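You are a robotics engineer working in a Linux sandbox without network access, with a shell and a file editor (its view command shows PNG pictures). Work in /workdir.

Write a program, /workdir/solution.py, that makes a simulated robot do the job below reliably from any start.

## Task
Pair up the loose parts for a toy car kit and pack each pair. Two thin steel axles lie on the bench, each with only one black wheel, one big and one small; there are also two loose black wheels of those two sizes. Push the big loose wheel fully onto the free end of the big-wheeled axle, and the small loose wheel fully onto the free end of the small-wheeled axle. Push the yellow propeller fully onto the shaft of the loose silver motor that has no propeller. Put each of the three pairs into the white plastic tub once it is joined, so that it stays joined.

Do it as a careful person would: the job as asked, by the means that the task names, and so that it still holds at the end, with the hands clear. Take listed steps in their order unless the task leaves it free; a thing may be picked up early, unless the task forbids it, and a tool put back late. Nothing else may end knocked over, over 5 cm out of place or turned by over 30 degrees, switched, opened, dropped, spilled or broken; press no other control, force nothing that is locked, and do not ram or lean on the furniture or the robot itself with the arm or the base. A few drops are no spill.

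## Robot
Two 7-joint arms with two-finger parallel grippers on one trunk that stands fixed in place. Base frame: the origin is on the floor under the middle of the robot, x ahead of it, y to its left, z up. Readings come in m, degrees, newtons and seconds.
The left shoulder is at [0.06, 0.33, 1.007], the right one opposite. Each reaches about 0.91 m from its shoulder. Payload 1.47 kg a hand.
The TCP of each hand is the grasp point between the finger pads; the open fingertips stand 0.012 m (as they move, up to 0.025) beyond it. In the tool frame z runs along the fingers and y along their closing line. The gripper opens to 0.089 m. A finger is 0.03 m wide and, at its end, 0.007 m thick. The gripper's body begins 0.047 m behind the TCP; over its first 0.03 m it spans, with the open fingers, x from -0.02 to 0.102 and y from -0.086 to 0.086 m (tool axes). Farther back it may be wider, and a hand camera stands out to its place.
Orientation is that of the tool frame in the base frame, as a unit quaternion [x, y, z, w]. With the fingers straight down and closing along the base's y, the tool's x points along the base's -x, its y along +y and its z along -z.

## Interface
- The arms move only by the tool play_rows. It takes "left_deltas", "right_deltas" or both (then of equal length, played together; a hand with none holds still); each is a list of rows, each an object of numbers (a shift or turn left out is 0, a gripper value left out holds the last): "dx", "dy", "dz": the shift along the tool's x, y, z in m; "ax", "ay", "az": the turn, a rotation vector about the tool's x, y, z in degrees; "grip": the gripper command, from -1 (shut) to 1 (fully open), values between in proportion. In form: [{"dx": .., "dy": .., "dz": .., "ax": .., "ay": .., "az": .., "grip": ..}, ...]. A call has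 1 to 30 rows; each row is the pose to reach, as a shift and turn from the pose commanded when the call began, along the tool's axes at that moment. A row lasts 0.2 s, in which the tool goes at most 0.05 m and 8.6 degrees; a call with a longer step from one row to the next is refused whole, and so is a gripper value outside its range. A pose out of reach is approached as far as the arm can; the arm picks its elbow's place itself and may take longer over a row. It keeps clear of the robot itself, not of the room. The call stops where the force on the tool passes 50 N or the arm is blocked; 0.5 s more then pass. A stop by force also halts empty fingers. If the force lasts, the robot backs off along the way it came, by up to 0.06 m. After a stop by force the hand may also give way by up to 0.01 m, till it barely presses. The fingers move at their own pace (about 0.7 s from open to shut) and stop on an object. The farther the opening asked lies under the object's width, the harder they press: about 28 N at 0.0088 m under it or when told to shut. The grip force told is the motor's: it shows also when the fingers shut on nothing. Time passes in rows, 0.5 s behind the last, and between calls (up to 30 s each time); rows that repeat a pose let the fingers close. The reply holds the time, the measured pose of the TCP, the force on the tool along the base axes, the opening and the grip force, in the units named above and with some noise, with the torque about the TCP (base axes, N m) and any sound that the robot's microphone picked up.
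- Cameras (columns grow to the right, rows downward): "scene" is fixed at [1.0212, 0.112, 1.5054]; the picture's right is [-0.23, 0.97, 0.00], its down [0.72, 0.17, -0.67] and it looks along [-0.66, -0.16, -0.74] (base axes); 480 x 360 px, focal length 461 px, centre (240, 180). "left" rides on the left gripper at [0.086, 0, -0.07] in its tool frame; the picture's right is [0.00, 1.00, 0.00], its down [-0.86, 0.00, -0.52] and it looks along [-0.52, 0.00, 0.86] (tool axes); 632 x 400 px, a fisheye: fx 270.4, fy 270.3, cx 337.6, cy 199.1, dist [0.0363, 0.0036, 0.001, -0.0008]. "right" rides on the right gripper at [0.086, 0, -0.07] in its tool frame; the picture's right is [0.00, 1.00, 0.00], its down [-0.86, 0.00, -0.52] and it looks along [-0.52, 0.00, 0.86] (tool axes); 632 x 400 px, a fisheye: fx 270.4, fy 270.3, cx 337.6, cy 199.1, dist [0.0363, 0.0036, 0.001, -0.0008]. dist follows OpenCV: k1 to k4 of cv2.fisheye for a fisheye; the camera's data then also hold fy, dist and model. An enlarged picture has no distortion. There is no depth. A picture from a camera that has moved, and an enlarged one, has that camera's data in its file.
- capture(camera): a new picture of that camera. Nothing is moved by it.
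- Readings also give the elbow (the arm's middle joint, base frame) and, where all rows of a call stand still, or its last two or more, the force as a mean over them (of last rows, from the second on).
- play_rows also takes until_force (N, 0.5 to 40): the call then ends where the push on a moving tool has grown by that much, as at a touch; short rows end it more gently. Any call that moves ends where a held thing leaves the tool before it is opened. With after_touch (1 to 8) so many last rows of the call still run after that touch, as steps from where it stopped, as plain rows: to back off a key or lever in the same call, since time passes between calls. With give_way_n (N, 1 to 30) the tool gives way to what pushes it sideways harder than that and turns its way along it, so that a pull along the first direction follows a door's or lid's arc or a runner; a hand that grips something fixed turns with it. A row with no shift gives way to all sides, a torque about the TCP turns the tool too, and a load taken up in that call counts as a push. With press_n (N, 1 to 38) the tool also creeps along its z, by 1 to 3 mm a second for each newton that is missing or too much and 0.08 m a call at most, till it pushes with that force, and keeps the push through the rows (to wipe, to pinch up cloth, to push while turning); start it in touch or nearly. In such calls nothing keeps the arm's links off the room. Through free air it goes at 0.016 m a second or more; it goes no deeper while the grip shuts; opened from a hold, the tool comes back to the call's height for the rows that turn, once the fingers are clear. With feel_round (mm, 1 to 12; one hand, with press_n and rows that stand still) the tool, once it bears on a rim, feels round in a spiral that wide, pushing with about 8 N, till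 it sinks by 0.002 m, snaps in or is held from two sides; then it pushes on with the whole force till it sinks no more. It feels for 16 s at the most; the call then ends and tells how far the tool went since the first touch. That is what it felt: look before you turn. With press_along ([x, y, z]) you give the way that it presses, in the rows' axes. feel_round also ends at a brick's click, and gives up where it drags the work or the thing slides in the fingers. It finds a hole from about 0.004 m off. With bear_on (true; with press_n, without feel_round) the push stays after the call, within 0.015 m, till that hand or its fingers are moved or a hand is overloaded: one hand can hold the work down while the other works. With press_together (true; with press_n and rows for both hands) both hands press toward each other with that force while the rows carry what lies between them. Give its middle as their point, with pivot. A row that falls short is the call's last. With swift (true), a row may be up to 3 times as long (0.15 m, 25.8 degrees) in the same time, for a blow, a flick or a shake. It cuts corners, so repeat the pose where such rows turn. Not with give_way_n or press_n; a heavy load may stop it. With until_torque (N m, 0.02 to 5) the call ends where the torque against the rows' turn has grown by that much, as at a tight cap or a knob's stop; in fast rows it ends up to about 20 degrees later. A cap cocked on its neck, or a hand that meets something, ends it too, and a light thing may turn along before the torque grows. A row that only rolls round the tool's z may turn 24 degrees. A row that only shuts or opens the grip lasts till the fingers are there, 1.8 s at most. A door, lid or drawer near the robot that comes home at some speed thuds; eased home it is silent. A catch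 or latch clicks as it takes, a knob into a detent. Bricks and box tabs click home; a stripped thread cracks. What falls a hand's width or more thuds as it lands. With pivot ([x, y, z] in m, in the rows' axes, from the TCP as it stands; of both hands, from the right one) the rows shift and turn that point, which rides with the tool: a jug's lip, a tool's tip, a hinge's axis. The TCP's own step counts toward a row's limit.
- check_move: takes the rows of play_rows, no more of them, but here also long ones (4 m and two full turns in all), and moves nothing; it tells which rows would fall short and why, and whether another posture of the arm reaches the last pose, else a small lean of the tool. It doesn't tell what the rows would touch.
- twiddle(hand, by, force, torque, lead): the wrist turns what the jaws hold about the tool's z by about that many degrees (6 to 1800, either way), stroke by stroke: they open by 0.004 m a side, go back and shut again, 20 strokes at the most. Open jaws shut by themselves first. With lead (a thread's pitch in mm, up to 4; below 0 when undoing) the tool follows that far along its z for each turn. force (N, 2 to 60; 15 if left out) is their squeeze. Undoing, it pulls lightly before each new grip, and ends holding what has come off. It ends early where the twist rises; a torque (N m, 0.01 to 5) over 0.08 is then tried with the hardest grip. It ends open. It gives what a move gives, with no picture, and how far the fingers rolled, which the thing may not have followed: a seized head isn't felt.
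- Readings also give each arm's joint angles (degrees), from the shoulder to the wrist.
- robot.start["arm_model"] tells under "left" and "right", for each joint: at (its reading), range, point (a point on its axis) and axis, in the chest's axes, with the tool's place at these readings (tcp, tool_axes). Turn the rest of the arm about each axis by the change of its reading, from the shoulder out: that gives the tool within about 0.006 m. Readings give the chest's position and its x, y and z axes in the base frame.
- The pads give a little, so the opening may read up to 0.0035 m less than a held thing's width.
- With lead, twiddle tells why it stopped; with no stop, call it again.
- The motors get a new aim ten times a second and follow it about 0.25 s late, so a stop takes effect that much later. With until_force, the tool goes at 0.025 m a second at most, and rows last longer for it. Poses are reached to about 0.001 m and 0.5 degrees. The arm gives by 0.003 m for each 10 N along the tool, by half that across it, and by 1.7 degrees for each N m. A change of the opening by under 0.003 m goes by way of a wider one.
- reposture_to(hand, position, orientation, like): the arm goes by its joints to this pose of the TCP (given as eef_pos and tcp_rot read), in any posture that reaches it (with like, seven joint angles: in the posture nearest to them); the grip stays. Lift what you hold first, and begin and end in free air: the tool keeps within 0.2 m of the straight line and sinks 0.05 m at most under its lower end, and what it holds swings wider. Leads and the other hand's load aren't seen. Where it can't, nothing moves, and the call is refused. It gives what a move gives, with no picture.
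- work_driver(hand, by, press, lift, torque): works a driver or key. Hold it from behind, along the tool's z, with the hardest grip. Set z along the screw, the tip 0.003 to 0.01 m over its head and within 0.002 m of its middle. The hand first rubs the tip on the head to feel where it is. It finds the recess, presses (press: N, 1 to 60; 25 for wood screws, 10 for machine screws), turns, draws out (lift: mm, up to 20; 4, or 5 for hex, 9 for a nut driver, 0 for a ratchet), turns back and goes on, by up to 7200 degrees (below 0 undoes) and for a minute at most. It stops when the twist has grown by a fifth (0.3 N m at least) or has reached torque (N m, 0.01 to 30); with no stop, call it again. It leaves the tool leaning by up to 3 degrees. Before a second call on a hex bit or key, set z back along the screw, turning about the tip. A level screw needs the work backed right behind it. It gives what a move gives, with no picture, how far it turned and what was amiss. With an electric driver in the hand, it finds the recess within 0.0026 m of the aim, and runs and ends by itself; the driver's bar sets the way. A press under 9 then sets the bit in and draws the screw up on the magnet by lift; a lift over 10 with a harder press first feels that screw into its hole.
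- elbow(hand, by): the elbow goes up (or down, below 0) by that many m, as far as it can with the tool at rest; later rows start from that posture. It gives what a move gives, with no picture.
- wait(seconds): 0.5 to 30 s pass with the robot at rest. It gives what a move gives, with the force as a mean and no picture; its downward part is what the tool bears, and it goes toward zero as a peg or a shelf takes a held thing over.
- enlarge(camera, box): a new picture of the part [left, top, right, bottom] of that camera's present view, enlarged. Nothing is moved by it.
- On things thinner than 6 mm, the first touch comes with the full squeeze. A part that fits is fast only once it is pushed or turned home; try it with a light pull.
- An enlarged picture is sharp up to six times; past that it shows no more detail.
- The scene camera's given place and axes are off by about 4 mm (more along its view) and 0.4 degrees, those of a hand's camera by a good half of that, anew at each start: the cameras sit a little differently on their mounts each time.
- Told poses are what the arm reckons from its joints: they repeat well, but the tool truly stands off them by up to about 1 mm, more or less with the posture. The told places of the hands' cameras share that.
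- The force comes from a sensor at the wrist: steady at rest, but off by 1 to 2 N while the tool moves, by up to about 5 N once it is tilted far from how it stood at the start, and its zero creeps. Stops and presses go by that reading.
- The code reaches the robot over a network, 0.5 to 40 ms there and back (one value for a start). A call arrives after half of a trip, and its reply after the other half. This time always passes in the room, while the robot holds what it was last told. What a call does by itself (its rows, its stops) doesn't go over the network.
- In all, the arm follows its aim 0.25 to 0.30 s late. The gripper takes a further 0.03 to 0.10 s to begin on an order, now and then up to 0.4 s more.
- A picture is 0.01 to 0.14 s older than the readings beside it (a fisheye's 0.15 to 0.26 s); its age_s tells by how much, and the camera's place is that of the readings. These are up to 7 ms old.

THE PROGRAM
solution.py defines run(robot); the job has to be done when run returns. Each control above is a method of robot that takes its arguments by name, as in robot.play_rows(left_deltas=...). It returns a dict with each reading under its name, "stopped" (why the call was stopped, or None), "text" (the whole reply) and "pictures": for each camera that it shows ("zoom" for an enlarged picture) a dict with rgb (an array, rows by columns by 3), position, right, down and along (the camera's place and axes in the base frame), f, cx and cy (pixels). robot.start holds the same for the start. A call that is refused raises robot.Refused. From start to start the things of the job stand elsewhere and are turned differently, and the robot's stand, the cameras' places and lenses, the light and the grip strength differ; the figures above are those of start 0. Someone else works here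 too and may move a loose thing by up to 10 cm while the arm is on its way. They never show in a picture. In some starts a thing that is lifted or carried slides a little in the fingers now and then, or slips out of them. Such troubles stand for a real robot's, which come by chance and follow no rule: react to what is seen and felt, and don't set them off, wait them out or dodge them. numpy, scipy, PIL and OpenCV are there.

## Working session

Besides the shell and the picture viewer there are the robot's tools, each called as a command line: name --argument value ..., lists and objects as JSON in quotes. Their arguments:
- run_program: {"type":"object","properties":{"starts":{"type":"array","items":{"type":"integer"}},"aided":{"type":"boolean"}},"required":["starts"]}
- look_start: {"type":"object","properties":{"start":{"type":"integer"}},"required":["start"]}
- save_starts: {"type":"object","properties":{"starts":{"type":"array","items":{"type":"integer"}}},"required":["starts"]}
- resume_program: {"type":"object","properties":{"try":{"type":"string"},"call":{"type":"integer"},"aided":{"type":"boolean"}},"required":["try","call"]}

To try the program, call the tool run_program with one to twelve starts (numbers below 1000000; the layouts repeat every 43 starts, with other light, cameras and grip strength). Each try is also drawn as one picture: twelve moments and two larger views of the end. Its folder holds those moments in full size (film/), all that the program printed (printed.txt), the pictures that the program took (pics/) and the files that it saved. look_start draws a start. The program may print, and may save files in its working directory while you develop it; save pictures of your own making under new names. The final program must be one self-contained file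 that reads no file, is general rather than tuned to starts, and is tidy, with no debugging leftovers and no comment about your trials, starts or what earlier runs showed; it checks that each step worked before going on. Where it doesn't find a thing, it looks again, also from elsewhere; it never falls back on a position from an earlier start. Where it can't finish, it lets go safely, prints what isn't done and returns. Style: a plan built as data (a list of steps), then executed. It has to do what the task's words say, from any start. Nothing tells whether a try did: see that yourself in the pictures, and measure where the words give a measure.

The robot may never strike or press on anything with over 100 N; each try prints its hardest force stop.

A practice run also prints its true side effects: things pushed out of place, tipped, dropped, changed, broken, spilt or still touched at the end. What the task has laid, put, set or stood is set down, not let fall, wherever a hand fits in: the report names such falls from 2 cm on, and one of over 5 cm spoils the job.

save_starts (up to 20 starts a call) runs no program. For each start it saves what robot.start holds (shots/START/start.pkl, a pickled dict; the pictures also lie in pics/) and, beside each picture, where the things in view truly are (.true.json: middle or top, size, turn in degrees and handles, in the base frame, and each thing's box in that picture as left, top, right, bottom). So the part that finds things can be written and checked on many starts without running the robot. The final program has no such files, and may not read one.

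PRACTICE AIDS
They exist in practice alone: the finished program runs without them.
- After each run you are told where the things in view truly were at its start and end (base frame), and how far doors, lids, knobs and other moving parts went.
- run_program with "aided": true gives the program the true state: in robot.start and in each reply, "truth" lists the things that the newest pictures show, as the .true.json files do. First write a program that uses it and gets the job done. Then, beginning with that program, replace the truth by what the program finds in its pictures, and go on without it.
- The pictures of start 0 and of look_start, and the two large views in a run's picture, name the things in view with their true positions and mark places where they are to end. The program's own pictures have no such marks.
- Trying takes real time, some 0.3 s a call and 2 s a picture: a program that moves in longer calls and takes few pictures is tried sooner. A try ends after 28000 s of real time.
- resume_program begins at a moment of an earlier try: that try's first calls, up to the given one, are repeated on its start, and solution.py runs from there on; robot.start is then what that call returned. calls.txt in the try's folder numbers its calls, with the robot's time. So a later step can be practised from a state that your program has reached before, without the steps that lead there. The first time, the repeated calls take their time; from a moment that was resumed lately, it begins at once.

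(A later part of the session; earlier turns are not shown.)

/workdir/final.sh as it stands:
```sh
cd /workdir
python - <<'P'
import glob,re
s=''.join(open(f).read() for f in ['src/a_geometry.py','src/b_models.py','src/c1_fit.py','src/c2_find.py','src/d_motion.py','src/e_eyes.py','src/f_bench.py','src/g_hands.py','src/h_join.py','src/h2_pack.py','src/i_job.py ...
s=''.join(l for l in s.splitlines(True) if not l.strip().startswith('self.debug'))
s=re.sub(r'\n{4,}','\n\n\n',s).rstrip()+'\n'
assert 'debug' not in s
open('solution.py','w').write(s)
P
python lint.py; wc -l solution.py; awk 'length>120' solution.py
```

resume_program --try "043_start445608" --call 239 --aided true

```text
start 445608: the program ran to its end; ended at 381 s after 15 calls; force stops 0; side effects: none; picture: runs/044_start445608/film.png
truly, at the start (base frame, m): big wheel set middle [0.598, 0.1, 0.798], turned -90.0 degrees; tub for flat batteries middle [0.535, -0.171, 0.815], turned -74.0 degrees; small wheel set middle [0.647, -0.1, 0.794], turned -90.0 degrees; can motor middle [0.637, 0.22, 0.794], turned -90.0 degrees; small pull-off wheel middle [0.54, 0.2, 0.785], turned -90.0 degrees; big pull-off wheel middle [0.54, -0.02, 0.785], turned -90.0 degrees; yellow propeller middle [0.682, 0.005, 0.785], turned -90.0 degrees
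truly, at the end (base frame, m): big wheel set middle [0.549, -0.162, 0.8], turned 16.0 degrees; tub for flat batteries middle [0.535, -0.171, 0.815], turned -74.0 degrees; small wheel set middle [0.519, -0.174, 0.796], turned 16.0 degrees; can motor middle [0.536, -0.163, 0.814], turned -77.0 degrees; yellow propeller middle [0.509, -0.165, 0.811], turned -79.0 degrees; big pull-off wheel middle [0.54, -0.128, 0.8], turned 15.0 degrees; small pull-off wheel middle [0.51, -0.141, 0.796], turned 16.0 degrees; kitchen scale tare button middle [0.779, -0.29, 0.799], slid to -0.0 (shut 0.0, open 0.002); kitchen scale middle [0.865, -0.235, 0.789], turned -90.0 degrees; red switch rocker middle [0.79, 0.085, 0.793], turned to -12.0 degrees (shut -12.0, open 12.0); red rocker switch middle [0.792, 0.085, 0.787], turned -75.0 degrees; battery tester middle [0.88, 0.02, 0.795], turned -90.0 degrees; battery test key middle [0.86, 0.06, 0.811], slid to -0.0 (shut 0.0, open 0.003); battery clip middle [0.803, 0.399, 0.806], turned -139.0 degrees
truly, parts that move: red switch rocker turns from -12 (shut) to 12 (open) degrees: -12 at the start, -12 to -12 on the way, -12 at the end; front car wheels turns from 0 (shut) to 360 (open) degrees: -0.1 at the start, -0.1 to -0.1 on the way, -0.1 at the end; pink car propeller turns from 0 (shut) to 360 (open) degrees: -0 at the start, -0 to -0 on the way, -0 at the end; rear car wheels turns from 0 (shut) to 360 (open) degrees: -0.1 at the start, -0.1 to -0.1 on the way, -0.1 at the end; battery test key slides from 0 (shut) to 3 (open) mm: -0 at the start, -0 to -0 on the way, -0 at the end; kitchen scale tare button slides from 0 (shut) to 2 (open) mm: -0 at the start, -0 to -0 on the way, -0 at the end
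None [0.99, 0.138, 0.002, 0.001]
at +16 [0.5379, -0.163, 0.8564] 0.0272 [0.0, -0.2, -1.4] [('big wheel', [0.55, -0.161, 0.8], 90), ('tub for f', [0.535, -0.171, 0.815], 0), ('small whe', [0.516, -0.172, 0.796], 90), ('can motor', [0.535, -0.163, 0.843], 90)]
down [0.5386, -0.163, 0.8505] 0.0272 [0.1, -0.3, -1.0] [('big wheel', [0.55, -0.161, 0.8], 90), ('tub for f', [0.535, -0.171, 0.815], 0), ('small whe', [0.516, -0.172, 0.796], 90), ('can motor', [0.536, -0.163, 0.837], 90)]
down [0.5383, -0.1631, 0.8447] 0.0272 [0.0, -0.2, -1.1] [('big wheel', [0.55, -0.161, 0.8], 90), ('tub for f', [0.535, -0.171, 0.815], 0), ('small whe', [0.516, -0.172, 0.796], 90), ('can motor', [0.535, -0.163, 0.831], 90)]
down [0.5387, -0.1627, 0.8389] 0.0272 [-0.1, -0.2, -1.2] [('big wheel', [0.55, -0.161, 0.8], 90), ('tub for f', [0.535, -0.171, 0.815], 0), ('small whe', [0.516, -0.172, 0.796], 90), ('can motor', [0.536, -0.163, 0.825], 90)]
open [0.5386, -0.1628, 0.8378] 0.0312 [0.0, -0.3, -0.5] [('big wheel', [0.549, -0.162, 0.8], 90), ('tub for f', [0.535, -0.171, 0.815], 0), ('small whe', [0.519, -0.174, 0.796], 90), ('can motor', [0.536, -0.163, 0.814], 91)]
up [0.5382, -0.1628, 0.8546] 0.0312 [0.0, -0.4, -0.6] [('big wheel', [0.549, -0.162, 0.8], 90), ('tub for f', [0.535, -0.171, 0.815], 0), ('small whe', [0.519, -0.174, 0.796], 90), ('can motor', [0.536, -0.163, 0.814], 91)]
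up [0.5379, -0.1629, 0.8702] 0.0312 [0.0, -0.3, -0.7] [('big wheel', [0.549, -0.162, 0.8], 90), ('tub for f', [0.535, -0.171, 0.815], 0), ('small whe', [0.519, -0.174, 0.796], 90), ('can motor', [0.536, -0.163, 0.814], 91)]
up [0.5383, -0.1629, 0.8865] 0.0312 [0.1, -0.3, -0.8] [('big wheel', [0.549, -0.162, 0.8], 90), ('tub for f', [0.535, -0.171, 0.815], 0), ('small whe', [0.519, -0.174, 0.796], 90), ('can motor', [0.536, -0.163, 0.814], 91)]
```

```bash
cd /workdir && sh final.sh
```

```text
unused landing {'pose'}
unused set_down {'pose'}
unused top []
unused attrs set()
1661 solution.py
```

```bash
cd /workdir && wc -l solution.py && python -c "import ast;ast.parse(open('solution.py').read());print('ok')" && diff <(cat tmp/solution_040.py) solution.py; cat tmp/v4.py | head -40
```

```text
1661 solution.py
ok
471a472,483
> def fit_tub(view, guess, blockers):
>     """Fit the tub's rim as guessed, or else crosswise with a corner in common, which looks half right."""
>     fits = []
>     crosswise = [guess @ shift((x, y, 0)) @ turn(90 * Z) for x in (15, -15) for y in (15, -15)]
>     for expected in (guess, *crosswise):
>         start = shift(best_shift(TUB, expected, view, 6, blockers)) @ expected
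>         fits.append(fit(TUB, start, [view], expected, np.eye(4), (5, 5, 0.3, 0.1, 0.1, 5), blockers))
>         if fits[-1][1][0] > 0.68:
>             break
>     return max(fits, key=lambda result: result[1][0])
> 
> 
860,867c872,877
<         blockers = [*self.eyes.blockers(), *blockers]
<         start = shift(best_shift(TUB, guess, view, 6, blockers)) @ guess
<         pose, support = fit(TUB, start, [view], at_height(guess, self.height), np.eye(4),
<                             (5, 5, 0.3, 0.1, 0.1, 5), blockers)
<         if support[0] > 0.42:
<             self.tub_heading = pose[:3, 0] if pose[:3, 0] @ self.tub_heading > 0 else -pose[:3, 0]
<             self.places[TUB] = frame(pose[:3, 3], Z, self.tub_heading)
<         return support[0] > 0.42
---
>         pose, support = fit_tub(view, at_height(guess, self.height), [*self.eyes.blockers(), *blockers])
>         if support[0] < 0.48:
>             return False
>         self.tub_heading = pose[:3, 0] if pose[:3, 0] @ self.tub_heading > 0 else -pose[:3, 0]
>         self.places[TUB] = frame(pose[:3, 3], Z, self.tub_heading)
>         return True
import numpy as np
D={38736:((662,-249,79),(642,-241,800),(645,-206,800),(687,-247,796),(694,-213,796),(657,-245,807),(637,-234,821)),
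106548:((598,-219,75),(584,-213,800),(593,-179,800),(617,-217,796),(625,-183,796),(604,-212,812),(581,-198,811)),
174360:((576,-218,142),(587,-196,800),(560,-174,800),(568,-235,796),(591,-261,796),(571,-216,808),(552,-234,813)),
242172:((646,-288,-55),(663,-271,800),(643,-243,800),(624,-299,796),(603,-271,796),(638,-288,804),(614,-295,814)),
309984:((598,-221,33),(593,-203,800),(622,-184,800),(596,-236,796),(561,-238,796),(602,-210,815),(613,-234,815)),
377796:((557,-129,-140),(546,-114,800),(572,-92,800),(573,-133,796),(600,-111,796),(556,-121,811),(537,-103,817)),
445608:((524,-175,-73),(526,-167,800),(516,-134,800),(496,-179,797),(486,-146,797),(538,-165,808),(520,-165,827)),
513383:((605,-300,112),(624,-290,800),(609,-259,800),(577,-302,796),(563,-270,796),(596,-299,804),(572,-299,814)),
581198:((610,-305,99),(634,-296,800),(629,-262,800),(583,-302,796),(576,-268,796),(602,-300,804),(578,-295,813)),
649012:((471,-187,6),(463,-163,800),(428,-167,800),(463,-207,796),(429,-213,796),(465,-190,807),(459,-215,813)),
716835:((567,-215,20),(563,-195,800),(595,-183,800),(565,-215,796),(533,-229,796),(578,-218,809),(585,-243,804)),
784651:((480,-247,-155),(467,-230,800),(500,-220,800),(463,-251,796),(430,-261,796),(466,-263,809),(466,-289,804))}
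for k,(t,*p) in D.items():
    p=np.array(p,float); a=np.radians(t[2]); R=np.array([[np.cos(a),np.sin(a)],[-np.sin(a),np.cos(a)]])
    l=np.nanmax(np.abs((p[:,:2]-t[:2])@R.T),0)
    print(k,np.linalg.norm(p[::2]-p[1::2],axis=1).round(1),l.round(),np.nanmax(p[:,2]))
```

```bash
cd /workdir && python - <<'E'
used=set(list(range(43))+list(range(86,98))+[1002,1005,1007,1009,1010,1012,1014,1017,1019,1024,1038,1042,21500,63512,105524,147536,189548,231560,273573,315585,357597,399610,441622,483635,30115,85028,139941,194855,249768,304681,359593,414506,469419,524331,579243,634155,38736,106548,174360,242172,309984,377796,445608,513383,581198,649012,716835,784651])
big=[u for u in used if u>1000]
from collections import Counter
c=Counter(u%43 for u in big)
print(sorted(c.items()))
print([l for l in range(43) if l not in c])
for ls,base in (([41,42,25,1,4,8,11,17,22,28,33,38],1200),([0,3,6,10,14,19,21,27,30,35,37,40],1500)):
    print([ (base+1777*i)*43+l for i,l in enumerate(ls)])
E
```

```text
[(0, 1), (1, 1), (2, 1), (3, 1), (4, 1), (5, 1), (6, 2), (7, 1), (8, 1), (9, 1), (10, 2), (11, 1), (12, 1), (13, 2), (14, 1), (15, 1), (16, 1), (17, 1), (18, 1), (19, 1), (20, 1), (21, 1), (22, 1), (23, 1), (24, 1), (25, 2), (26, 1), (27, 1), (28, 1), (29, 1), (30, 2), (31, 1), (32, 1), (33, 1), (34, 1), (35, 1), (36, 1), (37, 1), (38, 1), (39, 1), (40, 1), (41, 1), (42, 1)]
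[]
[51641, 128053, 204447, 280834, 357248, 433663, 510077, 586494, 662910, 739327, 815743, 892159]
[64500, 140914, 217328, 293743, 370158, 446574, 522987, 599404, 675818, 752234, 828647, 905061]
```

run_program --starts '[51641,128053,204447,280834,357248,433663,510077,586494,662910,739327,815743,892159]'

```text
start 51641: the program ran to its end; ended at 511 s after 324 calls; force stops 0; side effects: none; picture: runs/045_start51641/film.png
truly, at the start (base frame, m): big wheel set middle [0.648, 0.15, 0.798], turned -90.0 degrees; tub for flat batteries middle [0.568, -0.14, 0.815], turned -138.0 degrees; small wheel set middle [0.698, -0.05, 0.794], turned -90.0 degrees; can motor middle [0.687, 0.27, 0.794], turned -90.0 degrees; small pull-off wheel middle [0.59, 0.25, 0.785], turned -90.0 degrees; big pull-off wheel middle [0.59, 0.03, 0.785], turned -90.0 degrees
truly, at the end (base frame, m): big wheel set middle [0.547, -0.129, 0.8], turned -52.0 degrees; tub for flat batteries middle [0.568, -0.141, 0.815], turned -138.0 degrees; small wheel set middle [0.551, -0.149, 0.796], turned 132.0 degrees; can motor middle [0.559, -0.161, 0.809], turned 49.0 degrees; small pull-off wheel middle [0.525, -0.172, 0.796], turned 132.0 degrees; yellow propeller middle [0.575, -0.183, 0.808], turned 163.0 degrees; big pull-off wheel middle [0.574, -0.108, 0.8], turned -52.0 degrees
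truly, parts that move: front car wheels turns from 0 (shut) to 360 (open) degrees: -0.1 at the start, -0.1 to -0.1 on the way, -0.1 at the end; rear car wheels turns from 0 (shut) to 360 (open) degrees: -0.1 at the start, -0.1 to -0.1 on the way, -0.1 at the end; pink car propeller turns from 0 (shut) to 360 (open) degrees: -0 at the start, -0 to -0 on the way, -0 at the end; red switch rocker turns from -12 (shut) to 12 (open) degrees: -12 at the start, -12 to -12 on the way, -12 at the end; battery test key slides from 0 (shut) to 3 (open) mm: -0 at the start, -0 to -0 on the way, -0 at the end; kitchen scale tare button slides from 0 (shut) to 2 (open) mm: -0 at the start, -0 to -0 on the way, -0 at the end; wired switch rocker turns from -12 (shut) to 12 (open) degrees: -12 at the start, -12 to -12 on the way, -12 at the end
join and pack the motor with propeller: the motor is not held properly
join and pack the motor with propeller: stopped in row 9 (left hand): the held thing left the tool; the commanded pose is now the measured one
All three pairs are joined and lie in the tub.

start 128053: the program ran to its end; ended at 372 s after 243 calls; force stops 0; side effects: none; picture: runs/045_start128053/film.png
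truly, at the start (base frame, m): big wheel set middle [0.598, 0.1, 0.798], turned -90.0 degrees; tub for flat batteries middle [0.535, -0.171, 0.815], turned -74.0 degrees; small wheel set middle [0.647, -0.1, 0.794], turned -90.0 degrees; can motor middle [0.637, 0.22, 0.794], turned -90.0 degrees; small pull-off wheel middle [0.54, 0.2, 0.785], turned -90.0 degrees; big pull-off wheel middle [0.54, -0.02, 0.785], turned -90.0 degrees
truly, at the end (base frame, m): big wheel set middle [0.552, -0.163, 0.8], turned 16.0 degrees; tub for flat batteries middle [0.535, -0.173, 0.815], turned -74.0 degrees; small wheel set middle [0.518, -0.174, 0.796], turned 17.0 degrees; can motor middle [0.536, -0.166, 0.815], turned -76.0 degrees; yellow propeller middle [0.51, -0.168, 0.812], turned -75.0 degrees; small pull-off wheel middle [0.508, -0.141, 0.796], turned 17.0 degrees; big pull-off wheel middle [0.543, -0.129, 0.8], turned 16.0 degrees; kitchen scale tare button middle [0.779, -0.29, 0.799], slid to -0.0 (shut 0.0, open 0.002); battery clip middle [0.803, 0.399, 0.806], turned -139.0 degrees
truly, parts that move: red switch rocker turns from -12 (shut) to 12 (open) degrees: -12 at the start, -12 to -12 on the way, -12 at the end; front car wheels turns from 0 (shut) to 360 (open) degrees: -0.1 at the start, -0.1 to -0.1 on the way, -0.1 at the end; rear car wheels turns from 0 (shut) to 360 (open) degrees: -0.1 at the start, -0.1 to -0.1 on the way, -0.1 at the end; pink car propeller turns from 0 (shut) to 360 (open) degrees: -0 at the start, -0 to -0 on the way, -0 at the end; battery test key slides from 0 (shut) to 3 (open) mm: -0 at the start, -0 to -0 on the way, -0 at the end; tester needle turns from 0 (shut) to 80 (open) degrees: 0 at the start, 0 to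 0 on the way, 0 at the end; kitchen scale tare button slides from 0 (shut) to 2 (open) mm: -0 at the start, -0 to -0 on the way, -0 at the end; wired switch rocker turns from -12 (shut) to 12 (open) degrees: -12 at the start, -12 to -12 on the way, -12 at the end
All three pairs are joined and lie in the tub.

start 204447: the program ran to its end; ended at 399 s after 252 calls; force stops 0; side effects: none; picture: runs/045_start204447/film.png
truly, at the start (base frame, m): big wheel set middle [0.598, 0.1, 0.798], turned -90.0 degrees; tub for flat batteries middle [0.567, -0.215, 0.815], turned 20.0 degrees; small wheel set middle [0.648, -0.1, 0.794], turned -90.0 degrees; can motor middle [0.637, 0.22, 0.794], turned -90.0 degrees; big pull-off wheel middle [0.54, -0.02, 0.785], turned -90.0 degrees; small pull-off wheel middle [0.54, 0.2, 0.785], turned -90.0 degrees
truly, at the end (base frame, m): big wheel set middle [0.566, -0.198, 0.8], turned -71.0 degrees; tub for flat batteries middle [0.565, -0.215, 0.815], turned 20.0 degrees; small wheel set middle [0.58, -0.227, 0.796], turned -70.0 degrees; can motor middle [0.571, -0.211, 0.814], turned 19.0 degrees; yellow propeller middle [0.576, -0.237, 0.811], turned 17.0 degrees; small pull-off wheel middle [0.612, -0.216, 0.796], turned -70.0 degrees; big pull-off wheel middle [0.598, -0.187, 0.8], turned -71.0 degrees; kitchen scale tare button middle [0.779, -0.29, 0.799], slid to -0.0 (shut 0.0, open 0.002); battery clip middle [0.803, 0.399, 0.806], turned -139.0 degrees
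truly, parts that move: front car wheels turns from 0 (shut) to 360 (open) degrees: -0.1 at the start, -0.1 to -0.1 on the way, -0.1 at the end; rear car wheels turns from 0 (shut) to 360 (open) degrees: -0.1 at the start, -0.1 to -0.1 on the way, -0.1 at the end; pink car propeller turns from 0 (shut) to 360 (open) degrees: -0 at the start, -0 to -0 on the way, -0 at the end; red switch rocker turns from -12 (shut) to 12 (open) degrees: -12 at the start, -12 to -12 on the way, -12 at the end; battery test key slides from 0 (shut) to 3 (open) mm: -0 at the start, -0 to -0 on the way, -0 at the end; tester needle turns from 0 (shut) to 80 (open) degrees: 0 at the start, 0 to 0 on the way, 0 at the end; kitchen scale tare button slides from 0 (shut) to 2 (open) mm: -0 at the start, -0 to -0 on the way, -0 at the end; wired switch rocker turns from -12 (shut) to 12 (open) degrees: -12 at the start, -12 to -12 on the way, -12 at the end
All three pairs are joined and lie in the tub.

start 280834: the program ran to its end; ended at 397 s after 250 calls; force stops 0; side effects: none; picture: runs/045_start280834/film.png
truly, at the start (base frame, m): big wheel set middle [0.598, 0.1, 0.798], turned -90.0 degrees; tub for flat batteries middle [0.583, -0.255, 0.815], turned -126.0 degrees; small wheel set middle [0.647, -0.1, 0.794], turned -90.0 degrees; can motor middle [0.637, 0.22, 0.794], turned -90.0 degrees; small pull-off wheel middle [0.54, 0.2, 0.785], turned -90.0 degrees; big pull-off wheel middle [0.54, -0.02, 0.785], turned -90.0 degrees
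truly, at the end (base frame, m): big wheel set middle [0.557, -0.248, 0.8], turned -37.0 degrees; tub for flat batteries middle [0.583, -0.255, 0.815], turned -126.0 degrees; small wheel set middle [0.597, -0.283, 0.796], turned 143.0 degrees; can motor middle [0.565, -0.263, 0.811], turned 66.0 degrees; small pull-off wheel middle [0.577, -0.311, 0.796], turned -36.0 degrees; yellow propeller middle [0.584, -0.28, 0.803], turned 54.0 degrees; big pull-off wheel middle [0.578, -0.221, 0.8], turned -37.0 degrees; kitchen scale tare button middle [0.779, -0.29, 0.799], slid to -0.0 (shut 0.0, open 0.002); battery clip middle [0.803, 0.399, 0.806], turned -139.0 degrees
truly, parts that move: red switch rocker turns from -12 (shut) to 12 (open) degrees: -12 at the start, -12 to -12 on the way, -12 at the end; front car wheels turns from 0 (shut) to 360 (open) degrees: -0.1 at the start, -0.1 to -0.1 on the way, -0.1 at the end; rear car wheels turns from 0 (shut) to 360 (open) degrees: -0.1 at the start, -0.1 to -0.1 on the way, -0.1 at the end; pink car propeller turns from 0 (shut) to 360 (open) degrees: -0 at the start, -0 to -0 on the way, -0 at the end; battery test key slides from 0 (shut) to 3 (open) mm: -0 at the start, -0 to -0 on the way, -0 at the end; tester needle turns from 0 (shut) to 80 (open) degrees: 0 at the start, 0 to 0 on the way, 0 at the end; kitchen scale tare button slides from 0 (shut) to 2 (open) mm: -0 at the start, -0 to -0 on the way, -0 at the end; wired switch rocker turns from -12 (shut) to 12 (open) degrees: -12 at the start, -12 to -12 on the way, -12 at the end
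All three pairs are joined and lie in the tub.

start 357248: the program ran to its end; ended at 370 s after 241 calls; force stops 0; side effects: none; picture: runs/045_start357248/film.png
truly, at the start (base frame, m): big wheel set middle [0.598, 0.1, 0.798], turned -90.0 degrees; tub for flat batteries middle [0.542, -0.256, 0.815], turned -19.0 degrees; small wheel set middle [0.647, -0.1, 0.794], turned -90.0 degrees; can motor middle [0.637, 0.22, 0.794], turned -90.0 degrees; small pull-off wheel middle [0.54, 0.2, 0.785], turned -90.0 degrees; big pull-off wheel middle [0.54, -0.02, 0.785], turned -90.0 degrees
truly, at the end (base frame, m): big wheel set middle [0.555, -0.24, 0.8], turned 71.0 degrees; tub for flat batteries middle [0.549, -0.258, 0.815], turned -20.0 degrees; small wheel set middle [0.541, -0.273, 0.796], turned 66.0 degrees; can motor middle [0.546, -0.253, 0.815], turned -21.0 degrees; yellow propeller middle [0.533, -0.276, 0.812], turned -19.0 degrees; small pull-off wheel middle [0.509, -0.258, 0.796], turned 66.0 degrees; big pull-off wheel middle [0.523, -0.228, 0.8], turned 71.0 degrees; kitchen scale tare button middle [0.779, -0.29, 0.799], slid to -0.0 (shut 0.0, open 0.002); battery clip middle [0.803, 0.399, 0.806], turned -139.0 degrees
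truly, parts that move: front car wheels turns from 0 (shut) to 360 (open) degrees: -0.1 at the start, -0.1 to -0.1 on the way, -0.1 at the end; rear car wheels turns from 0 (shut) to 360 (open) degrees: -0.1 at the start, -0.1 to -0.1 on the way, -0.1 at the end; pink car propeller turns from 0 (shut) to 360 (open) degrees: -0 at the start, -0 to -0 on the way, -0 at the end; red switch rocker turns from -12 (shut) to 12 (open) degrees: -12 at the start, -12 to -12 on the way, -12 at the end; battery test key slides from 0 (shut) to 3 (open) mm: -0 at the start, -0 to -0 on the way, -0 at the end; tester needle turns from 0 (shut) to 80 (open) degrees: 0 at the start, 0 to 0 on the way, 0 at the end; kitchen scale tare button slides from 0 (shut) to 2 (open) mm: -0 at the start, -0 to -0 on the way, -0 at the end; wired switch rocker turns from -12 (shut) to 12 (open) degrees: -12 at the start, -12 to -12 on the way, -12 at the end
All three pairs are joined and lie in the tub.

start 433663: the program ran to its end; ended at 398 s after 253 calls; force stops 0; side effects: none; picture: runs/045_start433663/film.png
truly, at the start (base frame, m): big wheel set middle [0.598, 0.05, 0.798], turned -90.0 degrees; tub for flat batteries middle [0.58, -0.316, 0.815], turned 42.0 degrees; small wheel set middle [0.648, -0.15, 0.794], turned -90.0 degrees; can motor middle [0.637, 0.17, 0.794], turned -90.0 degrees; small pull-off wheel middle [0.54, 0.15, 0.785], turned -90.0 degrees; big pull-off wheel middle [0.54, -0.07, 0.785], turned -90.0 degrees
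truly, at the end (base frame, m): big wheel set middle [0.596, -0.326, 0.8], turned 127.0 degrees; tub for flat batteries middle [0.584, -0.32, 0.815], turned 41.0 degrees; small wheel set middle [0.602, -0.342, 0.796], turned 130.0 degrees; can motor middle [0.588, -0.312, 0.807], turned 78.0 degrees; small pull-off wheel middle [0.576, -0.365, 0.796], turned -49.0 degrees; yellow propeller middle [0.601, -0.325, 0.826], turned 21.0 degrees; big pull-off wheel middle [0.623, -0.305, 0.8], turned -53.0 degrees; kitchen scale tare button middle [0.779, -0.34, 0.799], slid to -0.0 (shut 0.0, open 0.002); battery clip middle [0.803, 0.349, 0.806], turned -139.0 degrees
truly, parts that move: red switch rocker turns from -12 (shut) to 12 (open) degrees: -12 at the start, -12 to -12 on the way, -12 at the end; front car wheels turns from 0 (shut) to 360 (open) degrees: -0.1 at the start, -0.1 to -0.1 on the way, -0.1 at the end; rear car wheels turns from 0 (shut) to 360 (open) degrees: -0.1 at the start, -0.1 to -0.1 on the way, -0.1 at the end; pink car propeller turns from 0 (shut) to 360 (open) degrees: -0 at the start, -0 to -0 on the way, -0 at the end; battery test key slides from 0 (shut) to 3 (open) mm: -0 at the start, -0 to -0 on the way, -0 at the end; kitchen scale tare button slides from 0 (shut) to 2 (open) mm: -0 at the start, -0 to -0 on the way, -0 at the end; tester needle turns from 0 (shut) to 80 (open) degrees: 0 at the start, 0 to 0 on the way, 0 at the end; wired switch rocker turns from -12 (shut) to 12 (open) degrees: -12 at the start, -12 to -12 on the way, -12 at the end
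All three pairs are joined and lie in the tub.

start 510077: the program ran to its end; ended at 469 s after 319 calls; force stops 0; side effects: none; picture: runs/045_start510077/film.png
truly, at the start (base frame, m): big wheel set middle [0.648, 0.1, 0.798], turned -90.0 degrees; tub for flat batteries middle [0.671, -0.27, 0.815], turned 44.0 degrees; small wheel set middle [0.697, -0.1, 0.794], turned -90.0 degrees; can motor middle [0.687, 0.22, 0.794], turned -90.0 degrees; small pull-off wheel middle [0.59, 0.2, 0.785], turned -90.0 degrees; big pull-off wheel middle [0.59, -0.02, 0.785], turned -90.0 degrees
truly, at the end (base frame, m): big wheel set middle [0.662, -0.258, 0.8], turned -40.0 degrees; tub for flat batteries middle [0.671, -0.27, 0.815], turned 44.0 degrees; small wheel set middle [0.7, -0.28, 0.796], turned -45.0 degrees; can motor middle [0.679, -0.267, 0.808], turned -136.0 degrees; yellow propeller middle [0.659, -0.25, 0.811], turned 39.0 degrees; big pull-off wheel middle [0.684, -0.232, 0.8], turned -40.0 degrees; small pull-off wheel middle [0.725, -0.255, 0.796], turned -45.0 degrees
truly, parts that move: front car wheels turns from 0 (shut) to 360 (open) degrees: -0.1 at the start, -0.1 to -0.1 on the way, -0.1 at the end; rear car wheels turns from 0 (shut) to 360 (open) degrees: -0.1 at the start, -0.1 to -0.1 on the way, -0.1 at the end; pink car propeller turns from 0 (shut) to 360 (open) degrees: -0 at the start, -0 to -0 on the way, -0 at the end; red switch rocker turns from -12 (shut) to 12 (open) degrees: -12 at the start, -12 to -12 on the way, -12 at the end; battery test key slides from 0 (shut) to 3 (open) mm: -0 at the start, -0 to -0 on the way, -0 at the end; kitchen scale tare button slides from 0 (shut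) to 2 (open) mm: -0 at the start, -0 to -0 on the way, -0 at the end; wired switch rocker turns from -12 (shut) to 12 (open) degrees: -12 at the start, -12 to -12 on the way, -12 at the end
join and pack the motor with propeller: stopped in row 8 (left hand): the held thing left the tool; the commanded pose is now the measured one
join and pack the motor with propeller: stopped in row 22 (left hand): the held thing left the tool; the commanded pose is now the measured one
All three pairs are joined and lie in the tub.

start 586494: the program ran to its end; ended at 379 s after 244 calls; force stops 0; side effects: none; picture: runs/045_start586494/film.png
truly, at the start (base frame, m): big wheel set middle [0.598, 0.1, 0.798], turned -90.0 degrees; tub for flat batteries middle [0.552, -0.259, 0.815], turned -121.0 degrees; small wheel set middle [0.647, -0.1, 0.794], turned -90.0 degrees; can motor middle [0.637, 0.22, 0.794], turned -90.0 degrees; big pull-off wheel middle [0.54, -0.02, 0.785], turned -90.0 degrees; small pull-off wheel middle [0.54, 0.2, 0.785], turned -90.0 degrees
truly, at the end (base frame, m): big wheel set middle [0.536, -0.247, 0.8], turned -31.0 degrees; tub for flat batteries middle [0.552, -0.259, 0.815], turned -121.0 degrees; small wheel set middle [0.571, -0.262, 0.796], turned -31.0 degrees; can motor middle [0.558, -0.251, 0.812], turned -123.0 degrees; yellow propeller middle [0.538, -0.233, 0.811], turned -119.0 degrees; big pull-off wheel middle [0.554, -0.218, 0.8], turned -31.0 degrees; small pull-off wheel middle [0.588, -0.232, 0.796], turned -31.0 degrees; kitchen scale tare button middle [0.779, -0.29, 0.799], slid to -0.0 (shut 0.0, open 0.002); battery clip middle [0.803, 0.399, 0.806], turned -139.0 degrees
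truly, parts that move: front car wheels turns from 0 (shut) to 360 (open) degrees: -0.1 at the start, -0.1 to -0.1 on the way, -0.1 at the end; pink car propeller turns from 0 (shut) to 360 (open) degrees: -0 at the start, -0 to -0 on the way, -0 at the end; rear car wheels turns from 0 (shut) to 360 (open) degrees: -0.1 at the start, -0.1 to -0.1 on the way, -0.1 at the end; red switch rocker turns from -12 (shut) to 12 (open) degrees: -12 at the start, -12 to -12 on the way, -12 at the end; battery test key slides from 0 (shut) to 3 (open) mm: -0 at the start, -0 to -0 on the way, -0 at the end; tester needle turns from 0 (shut) to 80 (open) degrees: 0 at the start, 0 to 0 on the way, 0 at the end; kitchen scale tare button slides from 0 (shut) to 2 (open) mm: -0 at the start, -0 to -0 on the way, -0 at the end; wired switch rocker turns from -12 (shut) to 12 (open) degrees: -12 at the start, -12 to -12 on the way, -12 at the end
All three pairs are joined and lie in the tub.

start 662910: the program ran to its end; ended at 740 s after 535 calls; force stops 0; side effects: none; picture: runs/045_start662910/film.png
truly, at the start (base frame, m): big wheel set middle [0.648, 0.1, 0.798], turned -90.0 degrees; tub for flat batteries middle [0.693, -0.225, 0.815], turned -97.0 degrees; small wheel set middle [0.697, -0.1, 0.794], turned -90.0 degrees; can motor middle [0.687, 0.22, 0.794], turned -90.0 degrees; big pull-off wheel middle [0.59, -0.02, 0.785], turned -90.0 degrees
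truly, at the end (base frame, m): big wheel set middle [0.677, -0.219, 0.8], turned -7.0 degrees; tub for flat batteries middle [0.693, -0.225, 0.815], turned -97.0 degrees; small wheel set middle [0.713, -0.221, 0.796], turned -8.0 degrees; can motor middle [0.682, -0.077, 0.802], turned 34.0 degrees; big pull-off wheel middle [0.681, -0.185, 0.8], turned -7.0 degrees; small pull-off wheel middle [0.717, -0.187, 0.796], turned -8.0 degrees
truly, parts that move: front car wheels turns from 0 (shut) to 360 (open) degrees: -0.1 at the start, -0.1 to -0.1 on the way, -0.1 at the end; rear car wheels turns from 0 (shut) to 360 (open) degrees: -0.1 at the start, -0.1 to -0.1 on the way, -0.1 at the end; pink car propeller turns from 0 (shut) to 360 (open) degrees: -0 at the start, -0 to -0 on the way, -0 at the end; battery test key slides from 0 (shut) to 3 (open) mm: -0 at the start, -0 to -0 on the way, -0 at the end; red switch rocker turns from -12 (shut) to 12 (open) degrees: -12 at the start, -12 to -12 on the way, -12 at the end; kitchen scale tare button slides from 0 (shut) to 2 (open) mm: -0 at the start, -0 to -0 on the way, -0 at the end; wired switch rocker turns from -12 (shut) to 12 (open) degrees: -12 at the start, -12 to -12 on the way, -12 at the end; tester needle turns from 0 (shut) to 80 (open) degrees: 0 at the start, 0 to 0 on the way, 0 at the end
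join and pack the motor with propeller: stopped in row 13 (left hand): the held thing left the tool; the commanded pose is now the measured one
The motor with propeller slipped out of the fingers over the tub.
join and pack the motor with propeller: the motor with propeller does not show in the tub
join and pack the motor with propeller: stopped in row 5 (right hand): the held thing left the tool; the commanded pose is now the measured one
The motor with propeller slipped out of the fingers over the tub.
join and pack the motor with propeller: the motor with propeller does not show in the tub
join and pack the motor with propeller: not found: propeller, motor
NOT DONE: join and pack the motor with propeller

start 739327: the program ran to its end; ended at 370 s after 244 calls; force stops 0; side effects: none; picture: runs/045_start739327/film.png
truly, at the start (base frame, m): big wheel set middle [0.548, 0.1, 0.798], turned -90.0 degrees; tub for flat batteries middle [0.498, -0.277, 0.815], turned -85.0 degrees; small wheel set middle [0.597, -0.1, 0.794], turned -90.0 degrees; can motor middle [0.587, 0.22, 0.794], turned -90.0 degrees; small pull-off wheel middle [0.49, 0.2, 0.785], turned -90.0 degrees; big pull-off wheel middle [0.49, -0.02, 0.785], turned -90.0 degrees
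truly, at the end (base frame, m): big wheel set middle [0.518, -0.271, 0.8], turned 6.0 degrees; tub for flat batteries middle [0.498, -0.277, 0.815], turned -85.0 degrees; small wheel set middle [0.479, -0.274, 0.796], turned 6.0 degrees; can motor middle [0.491, -0.269, 0.809], turned -85.0 degrees; yellow propeller middle [0.465, -0.267, 0.814], turned -77.0 degrees; small pull-off wheel middle [0.476, -0.24, 0.796], turned -174.0 degrees; big pull-off wheel middle [0.515, -0.237, 0.8], turned 6.0 degrees; kitchen scale tare button middle [0.729, -0.29, 0.799], slid to -0.0 (shut 0.0, open 0.002); battery clip middle [0.753, 0.399, 0.806], turned -139.0 degrees; front car wheels middle [0.754, 0.387, 0.794], turned to -0.1 degrees (shut 0.0, open 360.0); fan car middle [0.774, 0.367, 0.82], turned -139.0 degrees; rear car wheels middle [0.784, 0.36, 0.798], turned to -0.1 degrees (shut 0.0, open 360.0); pink car propeller middle [0.81, 0.341, 0.831], turned to -0.0 degrees (shut 0.0, open 360.0)
truly, parts that move: red switch rocker turns from -12 (shut) to 12 (open) degrees: -12 at the start, -12 to -12 on the way, -12 at the end; battery test key slides from 0 (shut) to 3 (open) mm: -0 at the start, -0 to -0 on the way, -0 at the end; pink car propeller turns from 0 (shut) to 360 (open) degrees: -0 at the start, -0 to -0 on the way, -0 at the end; front car wheels turns from 0 (shut) to 360 (open) degrees: -0.1 at the start, -0.1 to -0.1 on the way, -0.1 at the end; rear car wheels turns from 0 (shut) to 360 (open) degrees: -0.1 at the start, -0.1 to -0.1 on the way, -0.1 at the end; tester needle turns from 0 (shut) to 80 (open) degrees: 0 at the start, 0 to 0 on the way, 0 at the end; kitchen scale tare button slides from 0 (shut) to 2 (open) mm: -0 at the start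, -0 to -0 on the way, -0 at the end; wired switch rocker turns from -12 (shut) to 12 (open) degrees: -12 at the start, -12 to -12 on the way, -12 at the end
All three pairs are joined and lie in the tub.

start 815743: the program ran to its end; ended at 474 s after 316 calls; force stops 0; side effects: none; picture: runs/045_start815743/film.png
truly, at the start (base frame, m): big wheel set middle [0.598, 0.05, 0.798], turned -90.0 degrees; tub for flat batteries middle [0.638, -0.3, 0.815], turned 96.0 degrees; small wheel set middle [0.647, -0.15, 0.794], turned -90.0 degrees; can motor middle [0.637, 0.17, 0.794], turned -90.0 degrees; small pull-off wheel middle [0.54, 0.15, 0.785], turned -90.0 degrees; big pull-off wheel middle [0.54, -0.07, 0.785], turned -90.0 degrees
truly, at the end (base frame, m): big wheel set middle [0.655, -0.293, 0.8], turned 5.0 degrees; tub for flat batteries middle [0.638, -0.3, 0.815], turned 96.0 degrees; small wheel set middle [0.618, -0.294, 0.796], turned 6.0 degrees; can motor middle [0.631, -0.293, 0.809], turned -86.0 degrees; yellow propeller middle [0.605, -0.297, 0.81], turned 87.0 degrees; small pull-off wheel middle [0.615, -0.26, 0.796], turned 6.0 degrees; big pull-off wheel middle [0.653, -0.259, 0.8], turned 5.0 degrees; kitchen scale tare button middle [0.779, -0.34, 0.799], slid to -0.0 (shut 0.0, open 0.002); battery clip middle [0.803, 0.349, 0.806], turned -139.0 degrees
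truly, parts that move: front car wheels turns from 0 (shut) to 360 (open) degrees: -0.1 at the start, -0.1 to -0.1 on the way, -0.1 at the end; rear car wheels turns from 0 (shut) to 360 (open) degrees: -0.1 at the start, -0.1 to -0.1 on the way, -0.1 at the end; pink car propeller turns from 0 (shut) to 360 (open) degrees: -0 at the start, -0 to -0 on the way, -0 at the end; battery test key slides from 0 (shut) to 3 (open) mm: -0 at the start, -0 to -0 on the way, -0 at the end; red switch rocker turns from -12 (shut) to 12 (open) degrees: -12 at the start, -12 to -12 on the way, -12 at the end; kitchen scale tare button slides from 0 (shut) to 2 (open) mm: -0 at the start, -0 to -0 on the way, -0 at the end; tester needle turns from 0 (shut) to 80 (open) degrees: 0 at the start, 0 to 0 on the way, 0 at the end; wired switch rocker turns from -12 (shut) to 12 (open) degrees: -12 at the start, -12 to -12 on the way, -12 at the end
join and pack the motor with propeller: the motor is not held properly
join and pack the motor with propeller: stopped in row 18 (left hand): the held thing left the tool; the commanded pose is now the measured one
All three pairs are joined and lie in the tub.

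start 892159: the program ran to its end; ended at 369 s after 239 calls; force stops 0; side effects: none; picture: runs/045_start892159/film.png
truly, at the start (base frame, m): big wheel set middle [0.598, 0.1, 0.798], turned -90.0 degrees; tub for flat batteries middle [0.576, -0.218, 0.815], turned 142.0 degrees; small wheel set middle [0.647, -0.1, 0.794], turned -90.0 degrees; can motor middle [0.637, 0.22, 0.794], turned -90.0 degrees; small pull-off wheel middle [0.54, 0.2, 0.785], turned -90.0 degrees; big pull-off wheel middle [0.54, -0.02, 0.785], turned -90.0 degrees; yellow propeller middle [0.682, 0.005, 0.785], turned -90.0 degrees
truly, at the end (base frame, m): big wheel set middle [0.586, -0.198, 0.8], turned 51.0 degrees; tub for flat batteries middle [0.576, -0.218, 0.815], turned 142.0 degrees; small wheel set middle [0.562, -0.23, 0.796], turned 61.0 degrees; can motor middle [0.572, -0.218, 0.809], turned -39.0 degrees; yellow propeller middle [0.551, -0.235, 0.812], turned -34.0 degrees; small pull-off wheel middle [0.532, -0.213, 0.796], turned 60.0 degrees; big pull-off wheel middle [0.559, -0.176, 0.8], turned 51.0 degrees; kitchen scale tare button middle [0.779, -0.29, 0.799], slid to -0.0 (shut 0.0, open 0.002); battery clip middle [0.803, 0.399, 0.806], turned -139.0 degrees
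truly, parts that move: front car wheels turns from 0 (shut) to 360 (open) degrees: -0.1 at the start, -0.1 to -0.1 on the way, -0.1 at the end; pink car propeller turns from 0 (shut) to 360 (open) degrees: -0 at the start, -0 to -0 on the way, -0 at the end; rear car wheels turns from 0 (shut) to 360 (open) degrees: -0.1 at the start, -0.1 to -0.1 on the way, -0.1 at the end; red switch rocker turns from -12 (shut) to 12 (open) degrees: -12 at the start, -12 to -12 on the way, -12 at the end; battery test key slides from 0 (shut) to 3 (open) mm: -0 at the start, -0 to -0 on the way, -0 at the end; tester needle turns from 0 (shut) to 80 (open) degrees: 0 at the start, 0 to 0 on the way, 0 at the end; kitchen scale tare button slides from 0 (shut) to 2 (open) mm: -0 at the start, -0 to -0 on the way, -0 at the end; wired switch rocker turns from -12 (shut) to 12 (open) degrees: -12 at the start, -12 to -12 on the way, -12 at the end
All three pairs are joined and lie in the tub.
```

View /workdir/runs/045_start662910/film.png

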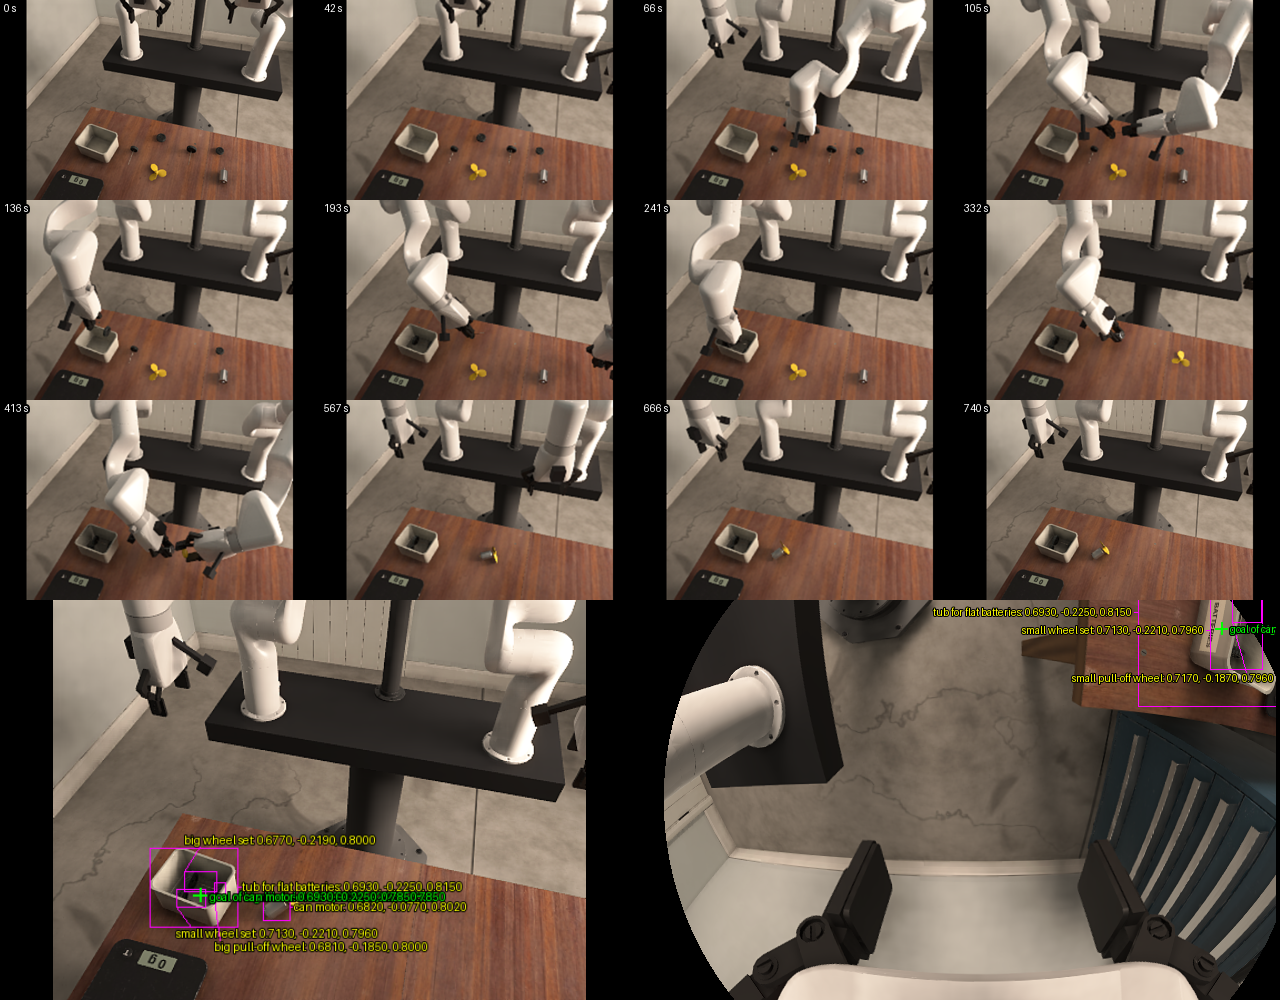

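```bash
cd /workdir; cp solution.py tmp/solution_045.py; ls runs/045_start662910 runs/045_start662910/pics | grep -v json | tr '\n' ' '; echo; sed -n 195,535p runs/045_start662910/calls.txt | cut -c1-110 | head -60; wc -l src/*
```

```text
runs/045_start662910: calls.txt film film.png pics printed.txt solution.py  runs/045_start662910/pics: 000_left.png 000_right.png 000_scene.png 001_left.png 002_right.png 005_left.png 009_left.png 022_zoom.png 024_left.png 025_zoom.png 026_zoom.png 028_zoom.png 029_zoom.png 030_zoom.png 031_zoom.png 037_zoom.png 039_right.png 040_zoom.png 047_zoom.png 050_zoom.png 065_zoom.png 068_zoom.png 081_zoom.png 082_zoom.png 084_zoom.png 085_zoom.png 098_zoom.png 107_zoom.png 118_zoom.png 119_zoom.png 125_zoom.png 128_zoom.png 140_zoom.png 144_zoom.png 155_zoom.png 156_zoom.png 158_zoom.png 159_zoom.png 172_zoom.png 181_zoom.png 182_zoom.png 192_zoom.png 193_zoom.png 199_zoom.png 202_zoom.png 219_zoom.png 222_zoom.png 234_zoom.png 237_zoom.png 268_left.png 269_zoom.png 270_zoom.png 271_zoom.png 276_right.png 277_zoom.png 283_zoom.png 288_zoom.png 300_zoom.png 303_zoom.png 315_zoom.png 316_zoom.png 318_zoom.png 319_zoom.png 327_zoom.png 340_zoom.png 341_zoom.png 344_zoom.png 345_zoom.png 354_left.png 359_right.png 360_zoom.png 365_left.png 370_right.png 376_left.png 377_zoom.png 378_zoom.png 383_right.png 384_zoom.png 389_zoom.png 393_zoom.png 409_zoom.png 412_zoom.png 429_left.png 430_zoom.png 435_right.png 436_zoom.png 441_zoom.png 444_zoom.png 457_zoom.png 458_zoom.png 461_zoom.png 462_zoom.png 470_left.png 471_zoom.png 476_right.png 477_zoom.png 478_zoom.png 484_left.png 485_zoom.png 490_right.png 495_left.png 496_zoom.png 497_zoom.png 502_right.png 503_zoom.png 504_zoom.png 509_left.png 510_zoom.png 511_zoom.png 512_zoom.png 518_right.png 523_left.png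 524_zoom.png 525_zoom.png 530_right.png 535_left.png 536_zoom.png 541_right.png 542_zoom.png 547_left.png 548_zoom.png 549_zoom.png 550_zoom.png 551_zoom.png 557_right.png 562_left.png 567_right.png 572_left.png 573_zoom.png 578_right.png 579_zoom.png 
195 302.3 s play_rows
196 303.6 s play_rows
197 304.6 s play_rows
198 307.8 s reposture_to
199 308.6 s play_rows
200 308.6 s enlarge
201 310.4 s play_rows
202 311.9 s play_rows
203 311.9 s enlarge
204 314.7 s play_rows
205 315.6 s play_rows
206 316.6 s play_rows
207 317.7 s play_rows
208 318.7 s play_rows
209 322.0 s play_rows
210 323.2 s play_rows
211 324.3 s play_rows
212 327.3 s play_rows
213 328.3 s play_rows
214 329.4 s play_rows
215 330.1 s play_rows
216 332.3 s reposture_to
217 333.7 s play_rows
218 334.6 s play_rows
219 338.0 s play_rows
220 339.3 s play_rows
221 342.0 s play_rows
222 342.9 s play_rows
223 344.7 s play_rows
224 345.6 s play_rows
225 348.8 s reposture_to
226 350.4 s play_rows
227 351.1 s play_rows
228 351.9 s play_rows
229 354.3 s reposture_to
230 355.8 s play_rows
231 355.8 s capture
232 356.7 s enlarge
233 357.0 s enlarge
234 357.2 s enlarge
235 359.2 s reposture_to
236 360.0 s play_rows
237 362.4 s reposture_to
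238 363.9 s play_rows
239 363.9 s capture
240 364.9 s enlarge
241 366.8 s reposture_to
242 367.5 s play_rows
243 370.7 s reposture_to
244 371.5 s play_rows
245 371.5 s enlarge
246 372.9 s reposture_to
247 373.6 s play_rows
248 374.7 s play_rows
249 376.4 s play_rows
250 376.5 s enlarge
251 377.9 s play_rows
252 381.2 s play_rows
253 382.1 s play_rows
254 383.1 s play_rows
   97 src/a_geometry.py
  167 src/b_models.py
  166 src/c1_fit.py
  159 src/c2_find.py
  160 src/d_motion.py
   45 src/e_eyes.py
  122 src/f_bench.py
  270 src/g_hands.py
  137 src/h2_pack.py
  181 src/h_join.py
  173 src/i_job.py
   84 src/z_debug.py
 1761 total
```

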